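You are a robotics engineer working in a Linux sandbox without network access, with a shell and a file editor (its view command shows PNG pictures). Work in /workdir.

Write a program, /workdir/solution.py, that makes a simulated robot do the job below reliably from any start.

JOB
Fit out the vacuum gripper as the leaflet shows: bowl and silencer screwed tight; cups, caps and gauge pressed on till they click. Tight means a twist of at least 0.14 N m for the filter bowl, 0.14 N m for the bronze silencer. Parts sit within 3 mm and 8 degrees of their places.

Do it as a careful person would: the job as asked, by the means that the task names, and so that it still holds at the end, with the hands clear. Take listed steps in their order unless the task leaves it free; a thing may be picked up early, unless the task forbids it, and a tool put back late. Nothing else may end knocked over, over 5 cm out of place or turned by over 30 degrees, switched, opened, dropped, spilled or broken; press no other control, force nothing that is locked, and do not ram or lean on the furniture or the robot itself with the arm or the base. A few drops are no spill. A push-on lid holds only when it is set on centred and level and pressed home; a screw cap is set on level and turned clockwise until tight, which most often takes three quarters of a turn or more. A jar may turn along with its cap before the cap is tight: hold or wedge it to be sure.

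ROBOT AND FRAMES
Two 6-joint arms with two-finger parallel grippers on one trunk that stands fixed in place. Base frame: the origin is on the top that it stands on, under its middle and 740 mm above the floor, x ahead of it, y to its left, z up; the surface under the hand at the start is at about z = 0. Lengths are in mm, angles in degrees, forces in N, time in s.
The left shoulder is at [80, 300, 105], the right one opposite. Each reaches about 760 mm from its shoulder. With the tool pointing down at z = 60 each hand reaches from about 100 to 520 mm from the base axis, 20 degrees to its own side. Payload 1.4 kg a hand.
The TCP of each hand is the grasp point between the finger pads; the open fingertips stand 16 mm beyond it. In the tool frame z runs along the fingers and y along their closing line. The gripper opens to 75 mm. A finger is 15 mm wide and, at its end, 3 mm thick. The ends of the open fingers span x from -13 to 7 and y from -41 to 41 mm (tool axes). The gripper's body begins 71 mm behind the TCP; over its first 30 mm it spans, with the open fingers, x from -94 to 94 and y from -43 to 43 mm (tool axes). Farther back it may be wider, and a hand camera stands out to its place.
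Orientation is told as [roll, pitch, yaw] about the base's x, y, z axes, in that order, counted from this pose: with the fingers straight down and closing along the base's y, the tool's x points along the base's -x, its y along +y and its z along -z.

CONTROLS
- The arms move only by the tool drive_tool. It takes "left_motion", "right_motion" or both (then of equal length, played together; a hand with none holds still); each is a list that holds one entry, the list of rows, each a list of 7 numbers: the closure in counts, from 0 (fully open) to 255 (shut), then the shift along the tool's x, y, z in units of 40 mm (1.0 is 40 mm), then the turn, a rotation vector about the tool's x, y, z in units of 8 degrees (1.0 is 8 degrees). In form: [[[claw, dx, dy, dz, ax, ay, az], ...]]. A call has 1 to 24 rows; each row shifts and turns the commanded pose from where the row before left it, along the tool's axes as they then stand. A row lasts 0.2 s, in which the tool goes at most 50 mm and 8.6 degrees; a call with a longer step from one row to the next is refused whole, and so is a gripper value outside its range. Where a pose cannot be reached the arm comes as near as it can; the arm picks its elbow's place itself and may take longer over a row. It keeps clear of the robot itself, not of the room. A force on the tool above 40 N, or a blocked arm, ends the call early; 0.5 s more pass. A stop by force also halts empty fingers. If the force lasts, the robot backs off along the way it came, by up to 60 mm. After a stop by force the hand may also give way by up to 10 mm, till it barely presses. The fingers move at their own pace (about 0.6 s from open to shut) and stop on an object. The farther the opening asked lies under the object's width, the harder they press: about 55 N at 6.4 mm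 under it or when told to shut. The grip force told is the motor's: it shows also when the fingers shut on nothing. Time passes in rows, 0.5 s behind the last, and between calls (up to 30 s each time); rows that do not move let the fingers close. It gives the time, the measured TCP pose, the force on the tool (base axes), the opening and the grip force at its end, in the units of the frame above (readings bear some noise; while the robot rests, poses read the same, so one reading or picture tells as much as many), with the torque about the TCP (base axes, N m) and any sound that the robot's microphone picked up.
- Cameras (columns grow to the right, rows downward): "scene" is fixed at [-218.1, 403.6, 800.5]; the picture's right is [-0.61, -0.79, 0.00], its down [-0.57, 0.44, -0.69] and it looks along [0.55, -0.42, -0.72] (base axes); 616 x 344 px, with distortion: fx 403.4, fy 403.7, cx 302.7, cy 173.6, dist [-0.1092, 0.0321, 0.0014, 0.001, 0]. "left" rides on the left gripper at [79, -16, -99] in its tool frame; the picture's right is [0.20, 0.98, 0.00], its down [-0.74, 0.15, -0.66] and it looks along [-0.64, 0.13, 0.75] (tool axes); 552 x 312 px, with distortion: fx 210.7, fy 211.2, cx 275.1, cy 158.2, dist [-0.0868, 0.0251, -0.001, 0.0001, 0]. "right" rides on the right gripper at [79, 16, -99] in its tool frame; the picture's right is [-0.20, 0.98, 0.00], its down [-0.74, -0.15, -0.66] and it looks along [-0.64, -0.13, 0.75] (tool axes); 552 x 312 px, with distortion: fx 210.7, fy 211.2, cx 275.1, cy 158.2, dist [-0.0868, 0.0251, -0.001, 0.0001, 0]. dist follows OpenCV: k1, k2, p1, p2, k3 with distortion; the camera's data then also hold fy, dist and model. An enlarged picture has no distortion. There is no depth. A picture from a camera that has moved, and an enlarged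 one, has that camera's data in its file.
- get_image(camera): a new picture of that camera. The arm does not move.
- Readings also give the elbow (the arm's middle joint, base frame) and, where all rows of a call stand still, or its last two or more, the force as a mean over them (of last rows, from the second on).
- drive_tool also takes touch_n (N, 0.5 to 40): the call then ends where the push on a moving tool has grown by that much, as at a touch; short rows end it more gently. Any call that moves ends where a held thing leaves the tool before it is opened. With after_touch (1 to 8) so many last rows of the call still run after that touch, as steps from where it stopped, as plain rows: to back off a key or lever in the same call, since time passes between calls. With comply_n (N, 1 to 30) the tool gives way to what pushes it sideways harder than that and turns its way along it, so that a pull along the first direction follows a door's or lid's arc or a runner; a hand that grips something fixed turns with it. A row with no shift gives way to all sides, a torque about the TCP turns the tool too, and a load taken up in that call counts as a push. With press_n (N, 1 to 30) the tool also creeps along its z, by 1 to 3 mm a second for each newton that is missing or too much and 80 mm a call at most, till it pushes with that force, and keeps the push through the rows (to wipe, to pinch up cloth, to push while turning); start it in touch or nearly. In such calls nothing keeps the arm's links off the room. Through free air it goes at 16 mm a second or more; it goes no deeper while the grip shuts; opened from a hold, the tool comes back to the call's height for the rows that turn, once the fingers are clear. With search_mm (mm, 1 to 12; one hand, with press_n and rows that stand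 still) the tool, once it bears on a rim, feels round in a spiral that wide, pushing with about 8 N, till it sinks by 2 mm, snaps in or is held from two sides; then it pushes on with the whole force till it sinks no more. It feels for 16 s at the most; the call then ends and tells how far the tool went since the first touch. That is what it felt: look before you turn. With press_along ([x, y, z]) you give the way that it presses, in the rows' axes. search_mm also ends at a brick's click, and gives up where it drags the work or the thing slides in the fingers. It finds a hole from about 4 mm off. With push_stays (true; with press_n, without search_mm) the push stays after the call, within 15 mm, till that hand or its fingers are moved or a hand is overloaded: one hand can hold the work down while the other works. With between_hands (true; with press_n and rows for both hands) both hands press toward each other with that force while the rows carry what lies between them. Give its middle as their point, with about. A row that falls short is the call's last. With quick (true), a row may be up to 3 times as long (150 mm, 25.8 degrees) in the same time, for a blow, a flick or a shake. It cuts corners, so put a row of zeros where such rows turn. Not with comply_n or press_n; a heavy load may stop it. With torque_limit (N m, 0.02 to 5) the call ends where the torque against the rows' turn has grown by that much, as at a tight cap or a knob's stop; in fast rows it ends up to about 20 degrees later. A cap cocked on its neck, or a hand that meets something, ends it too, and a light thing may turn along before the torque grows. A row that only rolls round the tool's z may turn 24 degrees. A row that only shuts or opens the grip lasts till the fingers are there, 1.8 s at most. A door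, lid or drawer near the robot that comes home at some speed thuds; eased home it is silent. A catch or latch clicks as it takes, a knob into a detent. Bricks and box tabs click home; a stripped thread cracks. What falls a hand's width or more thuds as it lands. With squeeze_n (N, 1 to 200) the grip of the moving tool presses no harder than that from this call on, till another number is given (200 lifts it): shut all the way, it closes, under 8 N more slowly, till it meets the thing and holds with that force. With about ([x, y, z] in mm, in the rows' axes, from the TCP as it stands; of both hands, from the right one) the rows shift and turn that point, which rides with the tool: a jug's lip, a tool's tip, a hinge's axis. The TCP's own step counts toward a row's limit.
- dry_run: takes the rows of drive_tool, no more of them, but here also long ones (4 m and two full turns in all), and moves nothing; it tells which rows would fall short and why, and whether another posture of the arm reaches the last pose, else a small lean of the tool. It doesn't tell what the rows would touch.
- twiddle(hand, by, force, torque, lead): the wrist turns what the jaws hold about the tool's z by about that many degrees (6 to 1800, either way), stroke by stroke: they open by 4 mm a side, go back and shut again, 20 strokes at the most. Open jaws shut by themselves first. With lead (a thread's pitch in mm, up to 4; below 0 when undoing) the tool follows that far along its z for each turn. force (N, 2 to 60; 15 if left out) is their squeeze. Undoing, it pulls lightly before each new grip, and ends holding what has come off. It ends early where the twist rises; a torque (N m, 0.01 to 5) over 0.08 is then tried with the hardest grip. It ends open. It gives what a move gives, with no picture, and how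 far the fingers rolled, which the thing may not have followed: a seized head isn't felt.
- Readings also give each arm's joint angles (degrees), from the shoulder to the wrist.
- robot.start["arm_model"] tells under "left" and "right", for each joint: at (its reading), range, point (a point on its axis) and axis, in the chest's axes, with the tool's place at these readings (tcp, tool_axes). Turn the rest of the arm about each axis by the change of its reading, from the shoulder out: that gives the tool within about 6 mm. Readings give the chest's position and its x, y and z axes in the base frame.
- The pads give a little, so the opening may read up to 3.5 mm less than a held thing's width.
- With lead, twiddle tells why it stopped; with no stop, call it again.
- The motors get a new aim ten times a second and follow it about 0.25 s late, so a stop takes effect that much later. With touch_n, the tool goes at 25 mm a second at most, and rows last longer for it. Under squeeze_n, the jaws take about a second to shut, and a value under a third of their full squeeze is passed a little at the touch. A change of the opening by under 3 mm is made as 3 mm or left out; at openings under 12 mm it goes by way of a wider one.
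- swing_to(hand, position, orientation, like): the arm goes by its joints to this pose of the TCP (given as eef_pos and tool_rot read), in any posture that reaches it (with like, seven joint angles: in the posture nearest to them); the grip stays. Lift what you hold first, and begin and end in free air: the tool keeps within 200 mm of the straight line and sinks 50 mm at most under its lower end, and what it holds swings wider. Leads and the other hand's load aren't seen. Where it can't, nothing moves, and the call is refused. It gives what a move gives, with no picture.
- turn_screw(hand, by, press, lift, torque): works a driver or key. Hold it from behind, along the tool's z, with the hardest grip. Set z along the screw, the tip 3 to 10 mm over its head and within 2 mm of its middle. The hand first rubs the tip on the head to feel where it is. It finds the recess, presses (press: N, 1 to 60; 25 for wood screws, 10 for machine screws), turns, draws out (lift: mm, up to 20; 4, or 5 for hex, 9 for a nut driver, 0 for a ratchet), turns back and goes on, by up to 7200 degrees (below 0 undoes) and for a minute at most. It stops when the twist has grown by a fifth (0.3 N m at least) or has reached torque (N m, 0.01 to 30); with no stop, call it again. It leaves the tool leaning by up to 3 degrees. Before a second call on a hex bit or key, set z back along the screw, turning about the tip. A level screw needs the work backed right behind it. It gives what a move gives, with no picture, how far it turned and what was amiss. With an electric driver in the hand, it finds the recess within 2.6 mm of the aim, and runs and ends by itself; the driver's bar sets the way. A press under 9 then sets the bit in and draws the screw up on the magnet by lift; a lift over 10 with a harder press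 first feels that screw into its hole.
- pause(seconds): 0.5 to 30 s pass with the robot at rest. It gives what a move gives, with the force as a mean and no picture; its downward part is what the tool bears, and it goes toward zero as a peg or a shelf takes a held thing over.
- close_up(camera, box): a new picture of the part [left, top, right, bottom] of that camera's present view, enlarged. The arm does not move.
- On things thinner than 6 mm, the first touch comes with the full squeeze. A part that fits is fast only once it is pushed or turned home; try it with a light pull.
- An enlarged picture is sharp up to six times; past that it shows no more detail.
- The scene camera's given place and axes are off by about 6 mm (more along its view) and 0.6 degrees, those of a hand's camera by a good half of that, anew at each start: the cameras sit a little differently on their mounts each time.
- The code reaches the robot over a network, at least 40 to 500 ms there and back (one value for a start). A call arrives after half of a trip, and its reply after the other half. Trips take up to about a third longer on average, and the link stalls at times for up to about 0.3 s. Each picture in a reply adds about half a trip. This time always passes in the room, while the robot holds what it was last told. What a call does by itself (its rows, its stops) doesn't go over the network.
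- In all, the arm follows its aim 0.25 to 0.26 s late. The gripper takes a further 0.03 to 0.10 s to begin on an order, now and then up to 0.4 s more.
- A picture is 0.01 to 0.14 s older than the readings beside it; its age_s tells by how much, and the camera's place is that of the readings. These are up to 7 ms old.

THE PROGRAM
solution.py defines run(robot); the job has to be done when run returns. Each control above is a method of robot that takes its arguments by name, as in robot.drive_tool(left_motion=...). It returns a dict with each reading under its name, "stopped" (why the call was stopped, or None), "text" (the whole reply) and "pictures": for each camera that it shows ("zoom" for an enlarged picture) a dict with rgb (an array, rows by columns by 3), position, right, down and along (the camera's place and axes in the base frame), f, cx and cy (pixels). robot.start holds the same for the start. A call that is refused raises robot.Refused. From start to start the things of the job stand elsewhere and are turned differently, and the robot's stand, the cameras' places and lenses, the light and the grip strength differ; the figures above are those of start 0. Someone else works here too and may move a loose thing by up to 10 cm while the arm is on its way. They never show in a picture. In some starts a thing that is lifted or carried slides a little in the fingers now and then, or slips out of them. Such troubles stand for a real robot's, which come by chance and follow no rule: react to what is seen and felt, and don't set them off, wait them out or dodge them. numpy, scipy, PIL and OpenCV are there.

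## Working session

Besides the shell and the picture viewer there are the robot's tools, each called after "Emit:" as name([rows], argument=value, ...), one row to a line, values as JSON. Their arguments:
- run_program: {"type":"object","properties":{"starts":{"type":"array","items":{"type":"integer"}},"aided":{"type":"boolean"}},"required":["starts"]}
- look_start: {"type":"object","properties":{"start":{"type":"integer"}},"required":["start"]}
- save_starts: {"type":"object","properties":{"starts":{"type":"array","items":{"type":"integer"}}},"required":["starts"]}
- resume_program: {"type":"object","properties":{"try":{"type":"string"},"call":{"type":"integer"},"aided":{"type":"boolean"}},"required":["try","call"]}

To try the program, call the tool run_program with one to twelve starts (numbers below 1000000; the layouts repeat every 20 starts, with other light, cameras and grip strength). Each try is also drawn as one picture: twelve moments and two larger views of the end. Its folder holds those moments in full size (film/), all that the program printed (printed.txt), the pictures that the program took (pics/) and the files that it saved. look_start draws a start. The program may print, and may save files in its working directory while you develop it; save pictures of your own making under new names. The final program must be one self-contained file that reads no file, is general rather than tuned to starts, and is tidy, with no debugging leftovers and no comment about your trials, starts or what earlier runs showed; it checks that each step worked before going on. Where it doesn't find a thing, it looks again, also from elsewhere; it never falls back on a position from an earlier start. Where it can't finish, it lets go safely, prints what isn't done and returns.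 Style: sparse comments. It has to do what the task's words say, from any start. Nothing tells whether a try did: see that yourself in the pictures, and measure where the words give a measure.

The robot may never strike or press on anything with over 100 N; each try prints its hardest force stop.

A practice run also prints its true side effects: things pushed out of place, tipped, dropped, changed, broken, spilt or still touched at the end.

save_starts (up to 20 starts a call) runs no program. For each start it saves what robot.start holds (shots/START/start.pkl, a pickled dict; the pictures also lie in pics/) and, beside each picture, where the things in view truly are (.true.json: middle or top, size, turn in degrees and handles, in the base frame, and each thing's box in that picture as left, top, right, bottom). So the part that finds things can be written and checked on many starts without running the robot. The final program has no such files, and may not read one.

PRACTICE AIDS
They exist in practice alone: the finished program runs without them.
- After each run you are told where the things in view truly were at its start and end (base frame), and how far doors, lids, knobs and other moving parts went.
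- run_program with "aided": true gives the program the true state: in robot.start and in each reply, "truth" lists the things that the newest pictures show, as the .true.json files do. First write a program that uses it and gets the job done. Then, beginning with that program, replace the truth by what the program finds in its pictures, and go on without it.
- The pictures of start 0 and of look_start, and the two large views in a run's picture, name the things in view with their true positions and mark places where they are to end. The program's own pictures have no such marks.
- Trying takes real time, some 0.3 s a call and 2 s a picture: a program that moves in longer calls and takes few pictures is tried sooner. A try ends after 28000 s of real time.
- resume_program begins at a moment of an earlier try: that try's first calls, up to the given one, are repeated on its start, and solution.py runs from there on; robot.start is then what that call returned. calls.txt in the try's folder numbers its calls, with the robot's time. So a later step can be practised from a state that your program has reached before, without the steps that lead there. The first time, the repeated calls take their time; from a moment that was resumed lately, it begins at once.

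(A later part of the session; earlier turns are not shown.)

```bash
cd /workdir; cat src/f_job.py
```

```text
# ---------------------------------------------------------------- the work

PARKED = np.array([-45, -5, 88, 72, 90, 0.])
TWIST = .38
ROBOT = [(shape, pose((60, y, 0))) for y in (-300, 300) for shape in (post(42, 0, 60, 1), post(62, 60, 200, 1), Box((-36, -100, 0), (36, 100, 3)))]
ROBOT += [(post(45, 0, 600, 1), pose())]
TABLE = np.array([(x, y, 10.) for x in range(40, 680, 25) for y in range(-625, 626, 25)])
VANTAGES = np.array([(heading, shoulder, 90 - shoulder, 80, *wrist) for heading in range(-50, 101, 15)
                     for shoulder in (-20, 0, 20) for wrist in ((50, 105), (130, -105))], float)


class Stuck(Trouble):
    """Trouble that calls for a new grasp."""


class Part:
    def __init__(self, kind, T):
        self.kind, self.T = kind, T

    @property
    def centre(self):
        return move(self.T, self.kind.shape.centre)

    @property
    def standing(self):
        return self.T[2, 2] > .98

    @property
    def hover(self):
        """How far over its grasp the fingertips are well clear of it."""
        return 18 + (self.kind.grip if self.standing else np.ptp(move(self.T, self.kind.points)[:, 2]) - 4)


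class Fingers:
    centre, bound = Z * 0, 0

    def __init__(self, width):
        self.width = width

    def edges(self, eye):
        return finger_outline(self.width)


class Bench:
    def __init__(self, robot):
        self.robot = robot
        self.calibration = Calibration()
        self.arms = [Arm(robot, side, self.calibration) for side in ('left', 'right')]
        self.loose, self.fitted = [], []
        self.leaflet = self.stand = None
        self.last_seen = TABLE.mean(0)

    def assembly(self):
        return MANIFOLD + [(part.kind.shape, part.T) for part in self.fitted]

    def obstacles(self, but=None):
        W = self.calibration.manifold()
        things = [(LEAFLET, self.leaflet), (STAND, self.stand)] + [(shape, W @ T) for shape, T in self.assembly() + FEET]
        things += [(part.kind.shape, part.T) for part in self.loose if part is not but]
        return ROBOT + [thing for thing in things if thing[1] is not None]

    def hand(self, arm):
        if arm.held is None:
            return hand_points(arm.opening)
        return np.vstack([hand_points(arm.width), move(arm.hold, arm.held.kind.points)])

    def travel(self, arm, goal):
        path = arm.route(goal, self.hand(arm), self.obstacles())
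        if path is not None and not arm.follow(path):
            raise Trouble('stopped on the way')
        return path is not None

    def park(self, arm):
        return abs(arm.q - PARKED).max() < 8 or self.travel(arm, PARKED)

    def go(self, arm, posture):
        return all(self.park(other) for other in self.arms if other is not arm) and self.travel(arm, posture)

    def reach(self, arm, tool, height):
        """Goes to a height above the tool pose, and makes sure that the arm may go on to it."""
        near = np.array([shifted(tool, d) for d in (Z * height, X * 5, Y * 5, -X * 5, -Y * 5)])
        postures, margin = arm.postures(near)
        if not (self.go(arm, postures[0]) and arm.allowed(postures[margin > .5])):
            arm.refused.append(tool)
            raise Trouble('no free way')

    # ------------------------------------------------------------ seeing with a hand camera

    def sight_fingers(self, arm):
        view = arm.look(2, Z * 2.)
        view.masked[:] = 0
        fit = Fit(view, [(Fingers(arm.width), pose())], inv(arm.mount()), freedoms(3.5, .25, arm.mount()[:3, 3])).solve()
        if fit.share > .6:
            N = freedoms(.4, .1)
            self.calibration.update(lambda x: twist_of(arm.mount(x) @ fit.M), N @ N.T + 4 * fit.spread())

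    def sight_manifold(self, arm, view):
        """Fits the manifold in the arm's view and learns from it; None if it doesn't show."""
        known = self.calibration
        M = inv(view.T) @ known.manifold()
        covers = [(part.kind.shape, inv(known.manifold()) @ part.T) for part in self.loose]
        if arm.held:
            covers.append((arm.held.kind.shape, inv(known.manifold()) @ arm.tool() @ arm.hold))

        def misfit(x, M):
            return twist_of(inv(M) @ inv(arm.tool(x) @ arm.mount(x)) @ known.manifold(x))

        H, N = known.slopes(lambda x: misfit(x, M), known.x)[1], freedoms(1.5, .3, inv(M)[:3, 3])
        fit = Fit(view, self.assembly(), M, np.linalg.cholesky(H @ known.cov @ H.T + N @ N.T), covers)
        if view.shows(view.trace(M, *fit.outline())[0]).sum() < 200:
            return None
        fit = fit.solve(2)
        self.note('manifold', view, fit)
        if fit.share < .53 or fit.count < 150:
            return None
        N = freedoms(.5, .12, inv(fit.M)[:3, 3])
        known.update(lambda x: misfit(x, fit.M), N @ N.T + 9 * fit.spread())
        view.T = arm.tool() @ arm.mount()
        return fit

    def sight_loose(self, view, part, spread):
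        shape, lying = part.kind.shape, abs(part.T[2, 2]) < .9
        covers = [(s, inv(part.T) @ T) for s, T in self.obstacles(part)]
        free = freedoms([spread, spread, 2.5], [.5, .5, (2 + spread / 2) * lying], shape.centre, part.T[:3, :3].T)
        fit = Fit(view, [(shape, pose())], inv(view.T) @ part.T, free, covers).solve()
        self.note('loose', view, fit)
        if fit.share < .5 or fit.count < 40:
            return False
        seen = view.T @ fit.M
        R = spin(Z * spin_of(seen[:3, :3] @ part.T[:3, :3].T)) @ part.T[:3, :3]
        part.T = pose(move(seen, shape.centre) - R @ shape.centre, R)
        return True

    def sight_placed(self, arm, kind, place):
        """The pose on the manifold of a part that sits on this place, or None."""
        self.sight_manifold(arm, arm.look(1.5))
        T = pose((*place, kind.seat + 1))
        M = inv(arm.tool() @ arm.mount()) @ self.calibration.manifold() @ T
        view = arm.look(2.5, move(arm.mount() @ M, kind.shape.centre))
        covers = [(shape, inv(T) @ other) for shape, other in self.assembly()]
        fit = Fit(view, [(kind.shape, pose())], M, freedoms([.8, .8, 3.5], [1, 1, 0]), covers).solve()
        self.note('placed', view, fit)
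        return T @ inv(M) @ fit.M if fit.share > .5 else None

    def sight_held(self, arm):
        shape = arm.held.kind.shape
        view = arm.look(np.clip(110 / shape.bound / 1.6, 2.4, 4.5), move(arm.hold, shape.centre))
        free = freedoms([1.5, .8, 2], [1, 3, 0], move(inv(arm.hold), Z * 8.), arm.hold[:3, :3].T)
        closing = arm.hold[1, :3]
        squashed = pose(R=np.eye(3) - np.outer(closing, closing) * max(0, 1 - (arm.width + 3.4) / arm.held.kind.width))
        fit = Fit(view, [(shape, squashed)], inv(arm.mount()) @ arm.hold, free).solve()
        self.note('held', view, fit)
        if fit.share < .45:
            return False
        arm.hold = arm.mount() @ fit.M
        return True

    def learn_arm(self, arm):
        """Looks at the manifold from close by with the wrist at three angles."""
        side = np.sign(arm.chain.base[1])
        middle = move(self.calibration.manifold(), Y * 50 * side)
        back = unit((arm.chain.base - middle) * [1, 1, 0])
        for roll in (0, -60 * side, 50 * side):
            axes = [tool_axes(0, -lean, arm.heading(middle) + roll) for lean in (10, 20, 30)]
            tools = [pose(middle + back * off + R @ unit(arm.mount()[:3, 3]) * 110, R) for off in range(0, 200, 35) for R in axes]
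            for q, margin in zip(*arm.postures(np.array(tools))):
                if margin > 3 and self.go(arm, q):
                    self.sight_manifold(arm, arm.look(1.4))
                    break

    # ------------------------------------------------------------ surveying

    def overlook(self, wanted, most=14):
        """Yields views from above, each from where a hand sees most of the table points still wanted."""
        wanted, things, stations = wanted.astype(float), self.obstacles(), []
        for arm in self.arms:
            view = View(self.robot.start['pictures'][arm.side])
            arm.mask_hand(view, 12)
            view.masked = cv2.dilate(view.masked, np.ones((25, 25)), borderValue=1, borderType=cv2.BORDER_CONSTANT)
            tools = arm.true_tools(VANTAGES)
            for q, tool, room in zip(VANTAGES, tools, clearance(tools, hand_points(12), things)):
                view.T = tool @ arm.mount()
                seen = view.shows(view.project(TABLE)) & (unit(view.T[:3, 3] - TABLE)[:, 2] > .75)
                if room > 40 and wanted @ seen > 0:
                    seen[seen] = ~hidden(TABLE[seen], view.T[:3, 3], [thing for thing in things if thing[0].bound > 50])
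                    stations.append((arm, q, seen))
        for _ in range(most):
            gains = [wanted @ seen / (1 + abs(q - arm.q).sum() / 900) for arm, q, seen in stations]
            arm, q, seen = stations.pop(int(np.argmax(gains)))
            wanted[seen] *= .1
            arm.opening = 12
            if self.go(arm, q):
                yield arm, arm.look(1)

    def find_manifold(self):
        known, views = self.calibration, []
        for arm, view in self.overlook((abs(TABLE[:, 0] - 350) < 110) & (abs(TABLE[:, 1]) < 300), 8):
            views = views[-2:] + [view]
            place, score = locate_manifold(views)
            print('manifold', place, score)
            if score > .45:
                x, cov, T = known.x, known.cov, view.T
                tries = []
                for turn in (0, -180):
                    known.x, known.cov, view.T = np.r_[place + [0, 0, turn], x[3:]], cov, T
                    fit = self.sight_manifold(arm, view)
                    tries.append((fit.score if fit else 0, known.x, known.cov))
                score, known.x, known.cov = max(tries, key=lambda t: t[0])
                if score:
                    return
        raise Trouble('the manifold is not in sight')

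    def find_leaflet(self):
        views = []
        for arm, view in self.overlook((abs(TABLE[:, 0] - 560) < 70) & (abs(TABLE[:, 1]) < 420), 5):
            self.sight_manifold(arm, view)
            self.mask_known(view)
            views.append(view)
            T, score = locate_leaflet(views)
            print('leaflet', twist_of(T @ inv(LEAFLET_LEAN)), score)
            self.leaflet = T if score > .4 else None
            if score > .72:
                return

    def mask_known(self, view, but=None):
        for shape, T in self.obstacles(but):
            if shape is STAND and GAUGE in self.missing():
                continue
            Q = move(inv(view.T) @ T, hull_points(shape))
            if Q[:, 2].max() > 30:
                Q[:, 2] = np.maximum(Q[:, 2], 30)
                view.masked |= view.hull(view.pixel(Q), 3 * view.f / Q[:, 2].mean() + 1)

    def missing(self):
        present = [part.kind for part in self.loose + self.fitted + [arm.held for arm in self.arms if arm.held]]
        return [kind for kind in KINDS if present.count(kind) < len(kind.places)] + [None] * (self.stand is None)

    def enrol(self, found, least):
        for score, kind, T, *_ in sorted(found, key=lambda f: -f[0]):
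            if kind is None and score > least - .2 and self.stand is None:
                self.stand = T
            elif kind and score > least and kind in self.missing():
                part = Part(kind, T)
                if all(norm(part.centre - other.centre) > 15 for other in self.loose):
                    self.loose.append(part)

    def survey(self, wanted):
        """Looks closely at whatever on the table is not yet known, till nothing is missing."""
        doubtful = []
        for arm, view in self.overlook(wanted):
            self.sight_manifold(arm, view)
            odd = ~tint_maps(view)['table']
            self.mask_known(view)
            self.note('wide', view, None)
            for u, area in blobs(view, odd & (view.masked == 0), 90):
                spot = view.ground(u, 15)
                if area > 12000 or not view.shows(u[None])[0] or norm(TABLE - spot, axis=1).min() > 25:
                    continue
                if unit(view.T[:3, 3] - spot)[2] < .7 or min(shape.distance(move(inv(T), spot)) for shape, T in ROBOT) < 12:
                    continue
                near = arm.look(4, move(inv(arm.tool()), spot))
                self.mask_known(near)
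                found = recognise(near, self.missing())
                self.note('near', near, found)
                self.enrol(found, 1.38)
                doubtful += found
                self.mask_known(view)
                if not self.missing():
                    return
        self.enrol(doubtful, 1.1)

    # ------------------------------------------------------------ handling

    def lose(self, part, why):
        self.loose = [other for other in self.loose if other is not part]
        self.last_seen = part.centre
        if part.kind is GAUGE:
            self.stand = None
        raise Trouble(why)

    def pick(self, arm, part, tool, hold):
        kind, part.T = part.kind, tool @ hold
        arm.opening = kind.opening
        self.reach(arm, tool, part.hover)
        view = arm.look(1.7, move(inv(arm.tool()), part.centre))
        self.sight_manifold(arm, view)
        if not self.sight_loose(view, part, 7):
            self.lose(part, 'it is no longer where it was')
        for other in self.loose:
            if other is not part and norm(other.centre - part.centre) < 90 and view.shows(view.project(other.centre[None]))[0]:
                self.sight_loose(view, other, 6)
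        if rate(arm, np.array([part.T @ inv(hold)]), part.hover, hand_points(kind.opening), self.obstacles(part))[0] > 2 * HARD:
            raise Trouble('no room for that grasp')
        arm.settle(shifted(part.T @ inv(hold), Z * (part.hover - 8)), 3, 10, 1)
        if not arm.line(part.T @ inv(hold), 6):
            arm.refused.append(tool)
            self.lose(part, 'the fingers met something')
        if not self.sight_loose(arm.look(3, move(inv(arm.tool()), part.centre)), part, 2):
            self.lose(part, 'it is not between the fingers')
        arm.settle(part.T @ inv(hold), 1.5, 2, 3)
        arm.spread(*((0,) if kind is not CUP else (self.cup_opening(),)), squeeze_n=kind.squeeze)
        arm.held, arm.hold = part, inv(arm.tool()) @ part.T
        arm.hold[1, 3] -= move(arm.hold, kind.shape.centre)[1]
        self.loose.remove(part)
        arm.rise(30 + 18 * (part.centre[2] > DECK), 8)
        self.check_hold(arm)

    def check_hold(self, arm):
        if not arm.holding():
            raise Trouble('it is not in the fingers')
        before = arm.hold
        self.sight_held(arm)
        print('   held', arm.width, twist_of(inv(before) @ arm.hold))

    def let_go(self, arm, rise):
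        arm.unload()
        arm.spread(arm.held.kind.width + 12, squeeze_n=200)
        arm.held = None
        arm.rise(rise, 8)

    def set_down(self, arm, T):
        part = arm.held
        self.reach(arm, T @ inv(arm.hold), 18)
        self.check_hold(arm)
        arm.line(shifted(T @ inv(arm.hold), Z * 8), 6)
        arm.free_lag = arm.lag()
        for _ in range(8):
            if arm.pressed() > 6 or not arm.line(shifted(T @ inv(arm.hold), Z * ((arm.tool() @ arm.hold - T)[2, 3] - 4)), 4):
                break
        tilt = angle(T[:3, 2], Z)
        yaw = np.degrees(np.arctan2(T[1, 2], T[0, 2]))
        rest = pose(R=spin(Z * yaw)) @ part.kind.resting(min(part.kind.rests, key=lambda rest: abs(rest - tilt)))
        part.T = shifted(rest, move(arm.tool() @ arm.hold, part.kind.shape.centre) * [1, 1, 0])
        self.loose.append(part)
        self.let_go(arm, part.hover)

    def site(self, arm, place):
        """The place as this arm sees it now, and whether the picture showed the manifold."""
        view = arm.look(1.5)
        fit = self.sight_manifold(arm, view)
        return (view.T @ fit.M if fit else self.calibration.manifold()) @ pose((*place, 0)), fit is not None

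    def aim(self, arm, place, height):
        """Brings the held part's foot over the place."""
        for _ in range(4):
            site, seen = self.site(arm, place)
            error = arm.foot(site) - Z * height
            if seen and norm(error[:2]) < 2.5 and -2.5 < error[2] < 5:
                break
            arm.steer(site, -.9 * error)
        for _ in range(6):
            error = arm.foot(site) - Z * height
            if norm(error[:2]) < .7 and -2 < error[2] < 3:
                break
            arm.steer(site, -.7 * error)
        arm.free_lag = arm.lag()
        return site

    def enter(self, arm, place):
        """Gets the held part's foot onto or into its place."""
        kind = arm.held.kind
        cost, tools = Planner(self, arm.held, place).mountings(arm, arm.hold)
        self.reach(arm, tools[cost.argmin()], kind.clear - kind.seat + 12)
        arm.snapped = False
        for attempt in range(8):
            self.check_hold(arm)
            aside = (attempt > 1) * 1.1 * np.array([np.cos(attempt * 2.4), np.sin(attempt * 2.4)])
            for height in sorted({kind.clear, kind.entry}, reverse=True):
                site = self.aim(arm, place + aside, height + 3.5)
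            if arm.lower(site, kind.entry - (2 if kind.lead else 3.5), 28 if kind is CUP else 9):
                return site
            print('   blocked', arm.foot(site))
            arm.unload(kind.clear + 4 - arm.foot(site)[2])
        raise Stuck('it does not go on')

    def press(self, arm, site):
        if not arm.snapped:
            arm.spread(0, squeeze_n=50)
        arm.lower(site, arm.held.kind.seat - 7, 70)
        if not arm.snapped:
            state(arm, site, 'no click')
            raise Stuck('it does not click')

    def stroke(self, arm, site, way):
        """How far the tool can turn about the site's axis, either way."""
        turns = way * np.arange(5, 240, 5)
        tools = np.array([site @ pose(R=spin(Z * turn)) @ inv(site) @ arm.tool() for turn in turns])
        free = rate(arm, tools, 2, hand_points(arm.held.kind.width + 12), self.obstacles()) < HARD / 3
        return way * 5 * np.cumprod(free).sum()

    def regrip(self, arm, place, site):
        """Opens, turns the hand back and takes the part again."""
        kind, height = arm.held.kind, arm.foot(site)[2]
        arm.unload()
        arm.spread(kind.width + 14, squeeze_n=200)
        arm.turn(site, self.stroke(arm, site, 1))
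        held, arm.held = arm.held, None
        site = self.site(arm, place)[0]
        arm.held = held
        for _ in range(3):
            error = arm.foot(site) - Z * np.clip(height, 1, 6)
            if norm(error[:2]) > 1 or abs(error[2]) > 2:
                arm.steer(site, -.8 * error)
        arm.free_lag = arm.lag()
        arm.spread(0, squeeze_n=40)
        return site

    def screw(self, arm, place, site):
        """Turns the part clockwise till it stops, then twists it well past the torque asked for."""
        arm.lower(site, -99, 7)
        total = 0
        while total < 1800:
            before, turn = arm.tool(), self.stroke(arm, site, -1)
            free = arm.turn(site, turn, torque_limit=.2)
            total -= turn if free else spin_of((inv(site) @ arm.tool() @ inv(before) @ site)[:3, :3])[2]
            state(arm, site, f'stroke {turn} total {total:.0f}')
            if not free and not arm.holding():
                raise Trouble('it is not in the fingers')
            if free or self.stroke(arm, site, -1) > -40:
                site = self.regrip(arm, place, site)
                arm.steer(site, -Z * 4)
            if not free:
                for _ in range(8):
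                    arm.turn(site, -4, 2)
                    print('      twist', -arm.torque @ arm.tool()[:3, 2])
                    if -arm.torque @ arm.tool()[:3, 2] > TWIST:
                        return
            total += 20 * (turn > -20)
        raise Stuck('it does not get tight')

    def mount(self, arm, place):
        part, kind = arm.held, arm.held.kind
        site = self.enter(arm, place)
        if kind.push:
            self.press(arm, site)
        elif kind.lead:
            self.screw(arm, place, site)
        else:
            arm.lower(site, kind.seat + 1, 14)
        state(arm, site, 'home')
        self.let_go(arm, kind.grip + 14)
        T = self.sight_placed(arm, kind, place)
        print('   result', None if T is None else twist_of(T) - (*place, kind.seat, 0, 0, 0))
        if T is None:
            self.lose(Part(kind, site), 'it is not on its place')
        if T[2, 3] > kind.seat + 2.5:
            self.loose.append(Part(kind, self.calibration.manifold() @ pose((*place, T[2, 3]))))
            raise Trouble('it is not home')
        part.T = pose((*place, kind.seat))
        self.fitted.append(part)

    def fetch(self, kind, place):
        if not any(part.kind is kind for part in self.loose):
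            self.survey(np.exp(-norm(TABLE - self.last_seen, axis=1) / 120))
        ways = [(Planner(self, part, place).pick(), part) for part in self.loose if part.kind is kind]
        if not ways:
            raise Trouble('none is in sight')
        (cost, arm, tool, hold), part = min(ways, key=lambda way: way[0][0])
        if arm is None:
            self.lose(part, 'it cannot be grasped')
        print(kind.name, 'plan', round(cost, 1), arm.side, 'tilt', round(angle(tool[:3, 2], -Z)), 'at', part.centre, self.robot.n)
        self.pick(arm, part, tool, hold)
        return arm

    def recover(self):
        for arm in self.arms:
            arm.wait()
            if arm.held and not arm.holding():
                self.last_seen, arm.held = arm.tool()[:3, 3] * [1, 1, 0], None
                arm.spread(30, squeeze_n=200)
            if arm.tool()[2, 3] < 130:
                arm.unload()
                arm.rise(45, 8)

    def install(self, kind, place):
        direct = True
        for _ in range(20):
            try:
                arm = next((arm for arm in self.arms if arm.held), None) or self.fetch(kind, place)
                cost, stop = Planner(self, arm.held, place).onward(arm, arm.hold, direct or not kind.stands)
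                if stop is None:
                    return self.mount(arm, place)
                print('   set down', round(cost, 1), stop[:3, 3], round(angle(stop[:3, 2], Z)), self.robot.n)
                self.set_down(arm, stop)
                direct = True
            except (Trouble, self.robot.Refused) as trouble:
                print(f'{kind.name}: {trouble}', self.robot.n)
                direct = not isinstance(trouble, Stuck)
                self.recover()
        raise Trouble(f'gave up on the {kind.name}')

    def prepare(self):
        for arm in self.arms:
            self.sight_fingers(arm)
        self.find_manifold()
        for arm in self.arms:
            self.learn_arm(arm)
        self.find_leaflet()
        self.survey(np.ones(len(TABLE)))

    def work(self):
        for kind in KINDS:
            for place in kind.places:
                if not any(part.kind is kind and tuple(part.T[:2, 3]) == place for part in self.fitted):
                    self.install(kind, np.array(place))
                    save(self, str(len(self.fitted)))
```

```bash
cd /workdir; cat src/d_arm.py src/e_plan.py
```

```text
# ---------------------------------------------------------------- arms

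ROW_UNITS = np.array([40, 40, 40, 8, 8, 8])
HIGH = np.array([0, 10, 65, 75, 90, 0])


class Trouble(Exception):
    pass


def hand_points(width):
    """Points on the outside of fingers, gripper body, wrist and camera, in the tool frame."""
    points = []
    for z, back, thick in [(16, -6, 3), (8, -12, 4.5), (0, -19, 6), (-11, -30, 8), (-22, -41, 13),
                           (-33, -54, 18), (-42, -75, 24), (-50, -97, 31), (-65, -97, 31)]:
        points += [(x, side * (width / 2 + t), z) for x in np.linspace(back, 7, 2 + int((7 - back) / 14))
                   for t in (0, thick) for side in (-1, 1)]
    points += [(x, y, z) for x in (-95, -60, -25, 10) for y in (-48, -16, 16, 48) for z in (-60, -90)]
    points += [(-44 + 33 * np.cos(t), 33 * np.sin(t), z) for t in np.arange(6) * np.pi / 3 for z in (-130, -180, -230)]
    points += [(x, y, z) for x, z in [(30, -112), (55, -108), (70, -104), (87, -89), (101, -106), (84, -122)]
               for y in (-30, 0, 30)]
    return np.array(points, float)


def apart(A, B):
    """How much tool poses differ, a degree counting as nearly two mm."""
    return norm((A - B)[..., :3, :] * [70, 70, 70, 1], axis=(-2, -1))


def lowest(tools, points):
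    return (tools[:, 2, :3] @ points.T).min(1) + tools[:, 2, 3]


def clearance(tools, points, things, most=45):
    """Least distance of the points, carried by each tool pose, from the table and the things."""
    P = (points @ tools[:, :3, :3].transpose(0, 2, 1) + tools[:, None, :3, 3]).reshape(-1, 3)
    least = np.minimum(P[:, 2] + np.tile(4 * (points[:, 2] > -25), len(tools)), most)
    order = np.argsort(P[:, 2])
    x, y, z = P[order].T.copy()
    for shape, T in things:
        middle, half = move(T, shape.centre), abs(T[:3, :3]) @ shape.half + most
        n = np.searchsorted(z, middle[2] + half[2])
        near = order[:n][(abs(x[:n] - middle[0]) < half[0]) & (abs(y[:n] - middle[1]) < half[1])]
        if len(near):
            least[near] = np.minimum(least[near], shape.distance((P[near] - T[:3, 3]) @ T[:3, :3]))
    return least.reshape(len(tools), len(points)).min(1)


class Chain:
    """Kinematics of one arm, for many postures at once. Points in the arm's upright plane are complex numbers."""

    def __init__(self, model, chest):
        used = [0, 1, 3, 4, 5, 6]
        self.limits = np.array(model['range'])[used]
        points, axes = np.array(model['point'])[used] + chest, unit(np.array(model['axis'])[used])
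        tool = pose(np.array(model['tcp']) + chest, Rot.from_matrix(np.array(model['tool_axes']).T).as_matrix())
        wrist = points[5] + axes[5] * ((points[4] - points[5]) @ axes[5])
        self.base, self.wrist = points[0] * [1, 1, 0], move(inv(tool), wrist)
        outward = unit((wrist - self.base) * [1, 1, 0]) + 1j * Z
        joints = (np.array([*points[1:4], wrist]) - self.base) @ outward
        self.shoulder, (self.upper, self.fore) = joints[0], abs(np.diff(joints[:3]))
        self.hand = (joints[3] - joints[2]) * np.exp(-1j * np.angle(1j * (tool[:3, 2] @ outward)))
        self.signs = np.sign([axes[0, 2], 1, 1, 1, axes[4] @ outward.real, -axes[5] @ tool[:3, 2]])
        self.zero = np.array(model['at'])[used] - self.signs * self.angles(tool[None])[0][0]

    def angles(self, T):
        wrist = T[:, :3, 3] + T[:, :3, :3] @ self.wrist - self.base
        heading = np.arctan2(wrist[:, 1], wrist[:, 0])
        R = rolled(2, -heading) @ T[:, :3, :3] * [-1, 1, -1]
        pitch, yaw, roll = np.arctan2(R[:, 0, 2], R[:, 2, 2]), -np.arcsin(R[:, 1, 2].clip(-1, 1)), np.arctan2(R[:, 1, 0], R[:, 1, 1])
        span = norm(wrist[:, :2], axis=1) + 1j * wrist[:, 2] - self.hand * np.exp(-1j * pitch) - self.shoulder
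        cos = (abs(span) ** 2 - self.upper ** 2 - self.fore ** 2) / (2 * self.upper * self.fore)
        bend = np.arccos(cos.clip(-1, 1))
        rise = -np.angle(span / (self.upper + self.fore * np.exp(-1j * bend)))
        return np.degrees(np.c_[heading, rise, bend, pitch - rise - bend, yaw, roll]), abs(cos) < .995

    def forward(self, q):
        """Tool poses, and how far the hand stands out from each of the three joints that bear it."""
        a = np.radians(self.signs * (np.atleast_2d(q) - self.zero))
        pitches = np.cumsum(a[:, 1:4], 1)
        links = [self.upper, self.fore, self.hand] * np.exp(-1j * pitches)
        wrist = self.shoulder + links.sum(1)
        R = rolled(1, pitches[:, 2]) @ rolled(0, a[:, 4]) @ rolled(2, a[:, 5]) * [-1, 1, -1]
        T = np.tile(np.eye(4), (len(a), 1, 1))
        T[:, :3, :3] = rolled(2, a[:, 0]) @ R
        T[:, :3, 3] = self.base + np.c_[wrist.real * np.cos(a[:, 0]), wrist.real * np.sin(a[:, 0]), wrist.imag] - T[:, :3, :3] @ self.wrist
        return T, np.cumsum(links.real[:, ::-1], 1)[:, ::-1] + 35 * R[:, 0, 2:]

    def inverse(self, T):
        """Postures for the tool poses, and which of them are within the arm's length."""
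        angles, within = self.angles(np.reshape(T, (-1, 4, 4)))
        return self.zero + self.signs * angles, within


class Calibration:
    """What the readings get wrong, learnt from pictures.

    The state holds the manifold's place (x, y, yaw) and, for each arm, six joint offsets,
    the sag of three joints and the six errors of the camera's mount.
    """
    SLOTS = {'left': slice(3, 18), 'right': slice(18, 33)}

    def __init__(self):
        self.x = np.r_[0, 0, 0, 2 * ([0] * 6 + [.4, .9, .7] + [0] * 6)].astype(float)
        self.x[0] = 350
        self.cov = np.diag(np.r_[20, 20, 3, 2 * ([1.2, 1.2, 1.5, 2.5, 2.5, 2.5] + [.4] * 3 + [3.5] * 3 + [.25] * 3)] ** 2)

    def manifold(self, x=None):
        x = self.x if x is None else x
        return pose((x[0], x[1], DECK), spin(Z * x[2]))

    def slopes(self, misfit, x):
        here = misfit(x)
        return here, np.array([misfit(x + e) - here for e in np.eye(len(x)) * 1e-3]).T * 1e3

    def update(self, misfit, noise):
        x = self.x
        for _ in range(2):
            here, H = self.slopes(misfit, x)
            gain = self.cov @ H.T @ inv(H @ self.cov @ H.T + noise)
            x = self.x - gain @ (here + H @ (self.x - x))
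        self.x, self.cov = x, self.cov - gain @ H @ self.cov


class Arm:
    def __init__(self, robot, side, calibration):
        self.robot, self.side, self.calibration = robot, side, calibration
        self.chain = Chain(robot.start['arm_model'][side], np.array(robot.start['chest position']))
        self.opening, self.held, self.hold, self.snapped = 75., None, None, False
        self.take(robot.start)
        self.command, self.free_lag, self.refused = self.read, Z * 0, []
        self.nominal_mount = inv(self.read) @ View(robot.start['pictures'][side]).T

    def take(self, reply):
        self.reply = reply
        self.read = pose(reply[self.side + '_eef_pos'], tool_axes(*reply[self.side + '_tool_rot']))
        self.q = self.chain.inverse(self.read)[0][0]
        self.width = reply[self.side + '_width']
        self.force, self.torque = np.array(reply[self.side + '_wrist_force']), np.array(reply[self.side + '_torque'])
        self.snapped |= 'snap' in reply['text'] or 'click' in reply['text']
        return reply

    def holding(self):
        return self.held is not None and self.width > .45 * self.held.kind.width

    def heading(self, point):
        return np.degrees(np.arctan2(*(point - self.chain.base)[1::-1]))

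    def errors(self, x):
        return (self.calibration.x if x is None else x)[Calibration.SLOTS[self.side]]

    def joint_errors(self, q, x=None):
        e = self.errors(x)
        return e[:6] + np.pad(self.chain.forward(q)[1] / 300 * e[6:9], ((0, 0), (1, 2)))

    def true_tools(self, q, x=None):
        return self.chain.forward(q + self.joint_errors(q, x))[0]

    def tool(self, x=None):
        return self.true_tools(self.q, x)[0]

    def mount(self, x=None):
        return self.nominal_mount @ twist(self.errors(x)[9:])

    def postures(self, tools):
        """Joint readings that put the true tool at these poses, and their margins."""
        true, within = self.chain.inverse(tools)
        q = true - self.joint_errors(true - self.joint_errors(true))
        room = np.minimum(q - self.chain.limits[:, 0], self.chain.limits[:, 1] - q).min(1)
        return q, np.where(within, room, -90)

    def look(self, zoom, point=None):
        """A picture around a point of the tool frame, with the fingers masked."""
        whole = self.robot.start['pictures'][self.side]
        size = np.array(np.shape(whole['rgb'])[1::-1])
        Q = move(inv(self.mount()), Z * 16. if point is None else point)
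        half = size / 2 / zoom
        middle = np.clip(Q[:2] / max(Q[2], 1) * whole['f'] + [whole['cx'], whole['cy']], half, size - half)
        box = [int(round(v)) for v in (*(middle - half), *(middle + half))]
        view = View(self.robot.close_up(camera=self.side, box=box)['pictures']['zoom'])
        view.T = self.tool() @ self.mount()
        self.mask_hand(view, self.width)
        return view

    def mask_hand(self, view, width):
        for points in [(piece + Y * width / 2) * [1, side, 1] for piece in FINGER for side in (-1, 1)] + [PALM]:
            view.masked |= view.hull(view.pixel(move(inv(self.mount()), points)), view.f / 130)

    def rows(self, reads, start=None):
        start = self.chain.forward(self.q)[0][0] if start is None else start
        claw = float(np.clip(255 * (1 - self.opening / 75), 0, 255))
        steps = [twist_of(inv(a) @ b) for a, b in zip([start, *reads], reads)]
        return [[claw, *map(float, step / ROW_UNITS)] for step in steps]

    def drive(self, rows, **options):
        """Plays the rows; True if all of them were done."""
        for i in range(0, len(rows), 24):
            reply = self.take(self.robot.drive_tool(**{self.side + '_motion': [rows[i:i + 24]]}, **options))
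            if reply['stopped'] or 'out of reach' in reply['text']:
                self.command = self.read
                return False
            for row in rows[i:i + 24]:
                self.command = self.command @ twist(np.array(row[1:]) * ROW_UNITS)
        return True

    def lag(self):
        """How far the tool is from where it was sent; it grows with the push on it."""
        return self.read[:3, 3] - self.command[:3, 3]

    def wait(self, rows=1, **options):
        return self.drive(self.rows(self.chain.forward(np.tile(self.q, (rows, 1)))[0]), **options)

    def spread(self, opening, **options):
        self.opening = opening
        return self.wait(**options)

    def line(self, goal, step=12., turn=4., **options):
        start, end = self.chain.forward(np.vstack([self.q, self.postures(goal)[0]]))[0]
        way = twist_of(inv(start) @ end)
        n = int(max(norm(way[:3]) / step, norm(way[3:]) / turn)) + 1
        return self.drive(self.rows([blend(start, end, (i + 1) / n) for i in range(n)] + [end]), **options)

    def settle(self, goal, within, slack, tries=4):
        """Corrects till the tool is within so many mm of the goal, sideways and in height."""
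        for k in range(tries):
            error = goal[:3, 3] - self.tool()[:3, 3]
            if norm(error[:2]) < within and abs(error[2]) < slack and norm(twist_of(inv(self.tool()) @ goal)[3:]) < 1:
                break
            if not self.line(blend(self.tool(), goal, .7 if k else .9), 6., 2.):
                return False
        return True

    def foot(self, site):
        return (inv(site) @ self.tool() @ self.hold)[:3, 3]

    def steer(self, site, shift, step=5.):
        """Shifts the held part in the site's axes and brings its axis nearer to the site's."""
        T = self.tool() @ self.hold
        R = spin(.6 * spin_of(turn_onto(T[:3, 2], site[:3, 2]))) @ T[:3, :3]
        return self.line(pose(T[:3, 3] + site[:3, :3] @ shift, R) @ inv(self.hold), step)

    def pressed(self):
        return (self.lag() - self.free_lag)[2]

    def lower(self, site, height, give):
        """Steers the held part down over the site till its foot is at the height or it snaps in.

        False if the arm gives that many mm before, or the foot strays."""
        for _ in range(40):
            foot, pressed = self.foot(site), self.pressed()
            if self.snapped or norm(foot[:2]) > 3.5:
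                break
            if foot[2] < height:
                return True
            step = (give - pressed) / 2 if pressed > 4 else (foot[2] - height - 6) / 2
            if pressed > give or self.force[2] > 33:
                break
            if not self.steer(site, np.r_[-.6 * foot[:2] * (pressed < 4), -np.clip(step, 2.5, 8)]):
                break
        return self.snapped

    def turn(self, site, degrees, step=7.5, **options):
        """Turns the tool about the site's axis."""
        n = int(abs(degrees) / step) + 1
        tools = np.array([site @ pose(R=spin(Z * degrees * min(i + 1, n) / n)) @ inv(site) @ self.tool() for i in range(n + 1)])
        return self.drive(self.rows(self.chain.forward(self.postures(tools)[0])[0]), **options)

    def unload(self, rise=0):
        """Takes the push off the tool by sending it to where it is."""
        goal = shifted(self.read, Z * rise - self.free_lag)
        n = int(norm(goal[:3, 3] - self.command[:3, 3]) / 10) + 1
        self.drive(self.rows([blend(self.command, goal, (i + 1) / n) for i in range(n)] + [goal], self.command))

    def rise(self, height, step=12.):
        """Straight up, leaning the tool where the wrist would not allow that."""
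        self.line(self.true_tools(self.raised(self.q, height))[0], step)

    def raised(self, q, height):
        T = shifted(self.true_tools(q)[0], Z * height)
        outward = unit((T[:3, 3] - self.chain.base) * [1, 1, 0])
        leaned = [pose(T[:3, 3], spin(np.cross(outward, Z) * lean) @ T[:3, :3]) for lean in range(0, 50, 3)]
        postures, margin = self.postures(np.array(leaned))
        return postures[np.argmax(margin > 2)] if margin.max() > 2 else q

    def path(self, corners, pace):
        """Postures along straight lines in joint space, a row's length apart and eased at both ends."""
        dense = np.vstack([np.linspace(a, b, 40) for a, b in zip(corners, corners[1:])])
        T = self.chain.forward(dense)[0]
        turns = norm(spin_of(T[:-1, :3, :3].transpose(0, 2, 1) @ T[1:, :3, :3]), axis=1)
        length = np.r_[0, np.cumsum(np.maximum(norm(np.diff(T[:, :3, 3], axis=0), axis=1) / pace, turns / 7.) + 1e-6)]
        n = int(length[-1]) + 3
        steps = np.minimum(1, np.minimum(np.arange(1, n + 1) / 2, np.arange(n, 0, -1) / 3))
        at = np.cumsum(steps) / steps.sum() * length[-1]
        return np.array([np.interp(at, length, joint) for joint in dense.T]).T

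    def allowed(self, postures):
        some = postures[np.linspace(0, len(postures) - 1, min(24, len(postures))).round().astype(int)]
        reply = self.robot.dry_run(**{self.side + '_motion': [self.rows(self.chain.forward(some)[0])]})
        return 'would fall short' not in reply['text']

    def route(self, goal, points, things):
        """A way through free air to the goal posture, or None. It keeps above loose things, which may have moved."""
        ends = self.true_tools(np.array([self.q, goal]))
        room, low = np.minimum(clearance(ends, points, things), 12), lowest(ends, points)

        def free(a, b):
            tools = self.true_tools(self.path([a, b], 12.))
            away = apart(tools[:, None], ends)
            aside = norm(tools[:, None, :2, 3] - ends[:, :2, 3], axis=2)
            return ((lowest(tools, points) > np.minimum(62, (low - 12 + .7 * aside).min(1))).all()
                    and (clearance(tools, points, things) > np.minimum(20, (room - 3 + away / 6).min(1))).all())

        random = np.random.default_rng(len(self.refused))
        mixed = self.q + (goal - self.q) * random.integers(0, 3, (80, 6)) / 2
        mixed += random.uniform(0, 1, (80, 1)) * [0, 1, 1, 1, 1, 0] * (HIGH - mixed) + random.normal(0, [12, 4, 4, 8, 8, 15], (80, 6))
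        mixed = mixed.clip(self.chain.limits[:, 0] + 4, self.chain.limits[:, 1] - 4)
        nodes = np.array([self.q, goal] + [self.raised(q, height) for q in (self.q, goal) for height in (20, 45, 75, 120)]
                         + list(mixed[clearance(self.true_tools(mixed), points, things) > 25]))
        tools = self.true_tools(nodes)
        lengths, checked = 30 + apart(tools[:, None], tools) + norm(nodes[:, None] - nodes, axis=2), set()
        while True:
            before = dijkstra(lengths, indices=0, return_predecessors=True)[1]
            way = [1]
            while way[0] > 0:
                way.insert(0, before[way[0]])
            if way[0] < 0:
                return None
            legs = list(zip(way, way[1:]))
            for a, b in legs:
                if (a, b) not in checked and not free(nodes[a], nodes[b]):
                    break
                checked.add((a, b))
            else:
                path = self.path(nodes[way], 32.)
                if self.allowed(path):
                    return path
                a, b = max(legs, key=lambda leg: lengths[leg])
                if not self.allowed(np.array([goal])):
                    return None
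            lengths[a, b] = lengths[b, a] = np.inf

    def follow(self, path):
        reads = self.chain.forward(path)[0]
        fading = np.clip(1 - np.arange(1, len(path) + 1) / 6, 0, 1)
        offset = twist_of(inv(self.read) @ self.command)
        return self.drive(self.rows([T @ twist(offset * s) for T, s in zip(reads, fading)], self.command))


# ---------------------------------------------------------------- planning

LEANS = (0, 7, 14, 21, 28)
TURNS = np.array([pose(R=spin(Z * turn)) for turn in range(0, 360, 10)])
HARD = 60


def rate(arm, tools, rise, points, things):
    """A cost for each tool pose, low where it and the pose above it are roomy and well in reach."""
    cost = np.full(len(tools), 1e4)
    i = np.flatnonzero((tools[:, 2, 2] < -.45) & (abs(tools[:, 2, 1]) < .2))
    both = np.stack([tools[i], pose(Z * rise) @ tools[i]], 1)
    q, margin = arm.postures(both.reshape(-1, 4, 4))
    margin = margin.reshape(-1, 2).min(1)
    room = np.zeros(len(i))
    room[margin > 1] = clearance(both[margin > 1].reshape(-1, 4, 4), points, things, 30).reshape(-1, 2).min(1)
    cost[i] = 40 / np.maximum(room - 1.5, .01) + 30 / np.maximum(margin - 1, .01) + abs(q[::2, 5]) / 100
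    for tool in arm.refused:
        cost[apart(tools, tool) < 35] += 2 * HARD
    return cost


class Planner:
    """Finds the cheapest way for a part to its place: straight there, or by way of the table."""

    def __init__(self, bench, part, place):
        self.arms, self.part, self.kind, self.things = bench.arms, part, part.kind, bench.obstacles(part)
        self.goal = bench.calibration.manifold() @ pose((*place, part.kind.seat))
        self.open, self.ajar = hand_points(part.kind.opening), hand_points(part.kind.width + 11)
        self.known_stops = {}

    def mountings(self, arm, hold):
        """Tool poses all round the place, and their costs."""
        kind, tools, lean = self.kind, self.goal @ TURNS @ inv(hold), angle(hold[:3, 2], -Z)
        cost = rate(arm, tools, kind.clear - kind.seat + 10, self.ajar, self.things)
        if kind.lead:
            strokes = np.cumprod([np.roll(cost < HARD, k) for k in range(24)], 0).sum(0)
            return cost + 60 / np.maximum(strokes - 2, .1) + (lean / 4.5) ** 2, tools
        return cost + (lean / 9) ** 2, tools

    def spots(self, arms, count):
        """Free places on the table within reach of these arms, the best first."""
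        grid = np.array([(x, y, 0.) for x in range(120, 480, 20) for y in range(-520, 521, 20)])
        room = np.min([shape.distance(move(inv(T), grid + Z * 15)) for shape, T in self.things], 0)
        reach = np.max([abs(norm(grid - arm.chain.base, axis=1) - 320) for arm in arms], 0)
        merit = np.minimum(room, 90) - np.maximum(reach - 60, 0) / 2 - norm(grid - self.part.centre, axis=1) / 40
        merit[room < self.kind.shape.bound + 12] = -np.inf
        for _ in range(count):
            best = grid[merit.argmax()]
            merit[norm(grid - best, axis=1) < 45] = -np.inf
            yield best

    def stops(self, arm):
        """Poses in which this arm may leave the part on the table, with the cost of going on from there."""
        kind, upright = self.kind, self.part.standing
        rest, last, hold = min(((self.mountings(other, kind.hold(lean))[0].min(), other, kind.hold(lean))
                                for other in self.arms for lean in LEANS), key=lambda way: way[0])
        poses, costs = [], []
        for spot in [*self.spots((arm, last), 5), *self.spots((arm,), 0 if arm is last or upright else 3)]:
            around = pose(spot) @ TURNS
            again = rate(last, around @ inv(hold), kind.grip + 18, self.open, self.things).min()
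            for tilt in kind.stands:
                poses.append(around @ kind.resting(tilt))
                costs.append(np.full(len(around), rest + 10 + (again if upright else min(again, 25)) + abs(tilt) / 2))
            if not upright:
                holds = [kind.hold(lean) @ flip for lean in (-48, 58) for flip in TURNS[::18]]
                tools = np.vstack([around @ kind.resting(90) @ inv(other) for other in holds])
                again = np.min([rate(other, tools, kind.width + 14, self.open, self.things).reshape(4, -1) for other in self.arms], (0, 1))
                for tilt in (90, 108):
                    poses += [around @ kind.resting(tilt) @ flip for flip in TURNS[::18]]
                    costs += [rest + 45 + np.minimum(again, 40) + (tilt - 90) / 3] * 2
        return np.reshape(poses, (-1, 4, 4)), np.ravel(costs)

    def onward(self, arm, hold, direct=True, limit=1e4):
        """The cheapest next move with the part in this hold: its cost and a pose on the table, or None to mount it."""
        best = self.mountings(arm, hold)[0].min() if direct else 1e4, None
        if min(best[0], limit) > 22:
            if arm not in self.known_stops:
                self.known_stops[arm] = self.stops(arm)
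            poses, costs = self.known_stops[arm]
            i = np.flatnonzero(costs + 3 < min(best[0], limit))
            if len(i):
                costs = costs[i] + rate(arm, poses[i] @ inv(hold), 25, self.ajar, self.things)
                best = min(best, (costs.min(), poses[i[costs.argmin()]]), key=lambda way: way[0])
        return best

    def pick(self):
        """The cheapest grasp by which the part gets to its place: cost, arm, tool pose and hold."""
        part, picks = self.part, []
        for arm in self.arms:
            for lean in LEANS if part.standing else range(-180, 180, 6):
                hold = self.kind.hold(lean)
                tools = part.T @ TURNS @ inv(hold)
                if tools[:, 2, 2].min() < -.45:
                    cost = rate(arm, tools, part.hover, self.open, self.things) + 40 * abs(tools[:, 2, 1])
                    cost += (np.degrees(np.arccos(-tools[:, 2, 2].clip(-1, 1))) / 18) ** 2
                    for i in np.argsort(cost)[:6 * (cost.min() < HARD)]:
                        eye = (tools[i] @ arm.mount())[:3, 3]
                        cost[i] -= 6 * (~hidden(move(part.T, self.kind.points[::3]), eye, self.things)).mean()
                    picks.append((cost.min() + 6, arm, tools[cost.argmin()], hold))
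        best = 1e4, None, None, None
        for cost, arm, tool, hold in sorted(picks, key=lambda pick: pick[0]):
            if cost < min(HARD, best[0] - 3):
                cost += self.onward(arm, hold, limit=best[0] - cost)[0]
                best = min(best, (cost, arm, tool, hold), key=lambda way: way[0])
        return best
```

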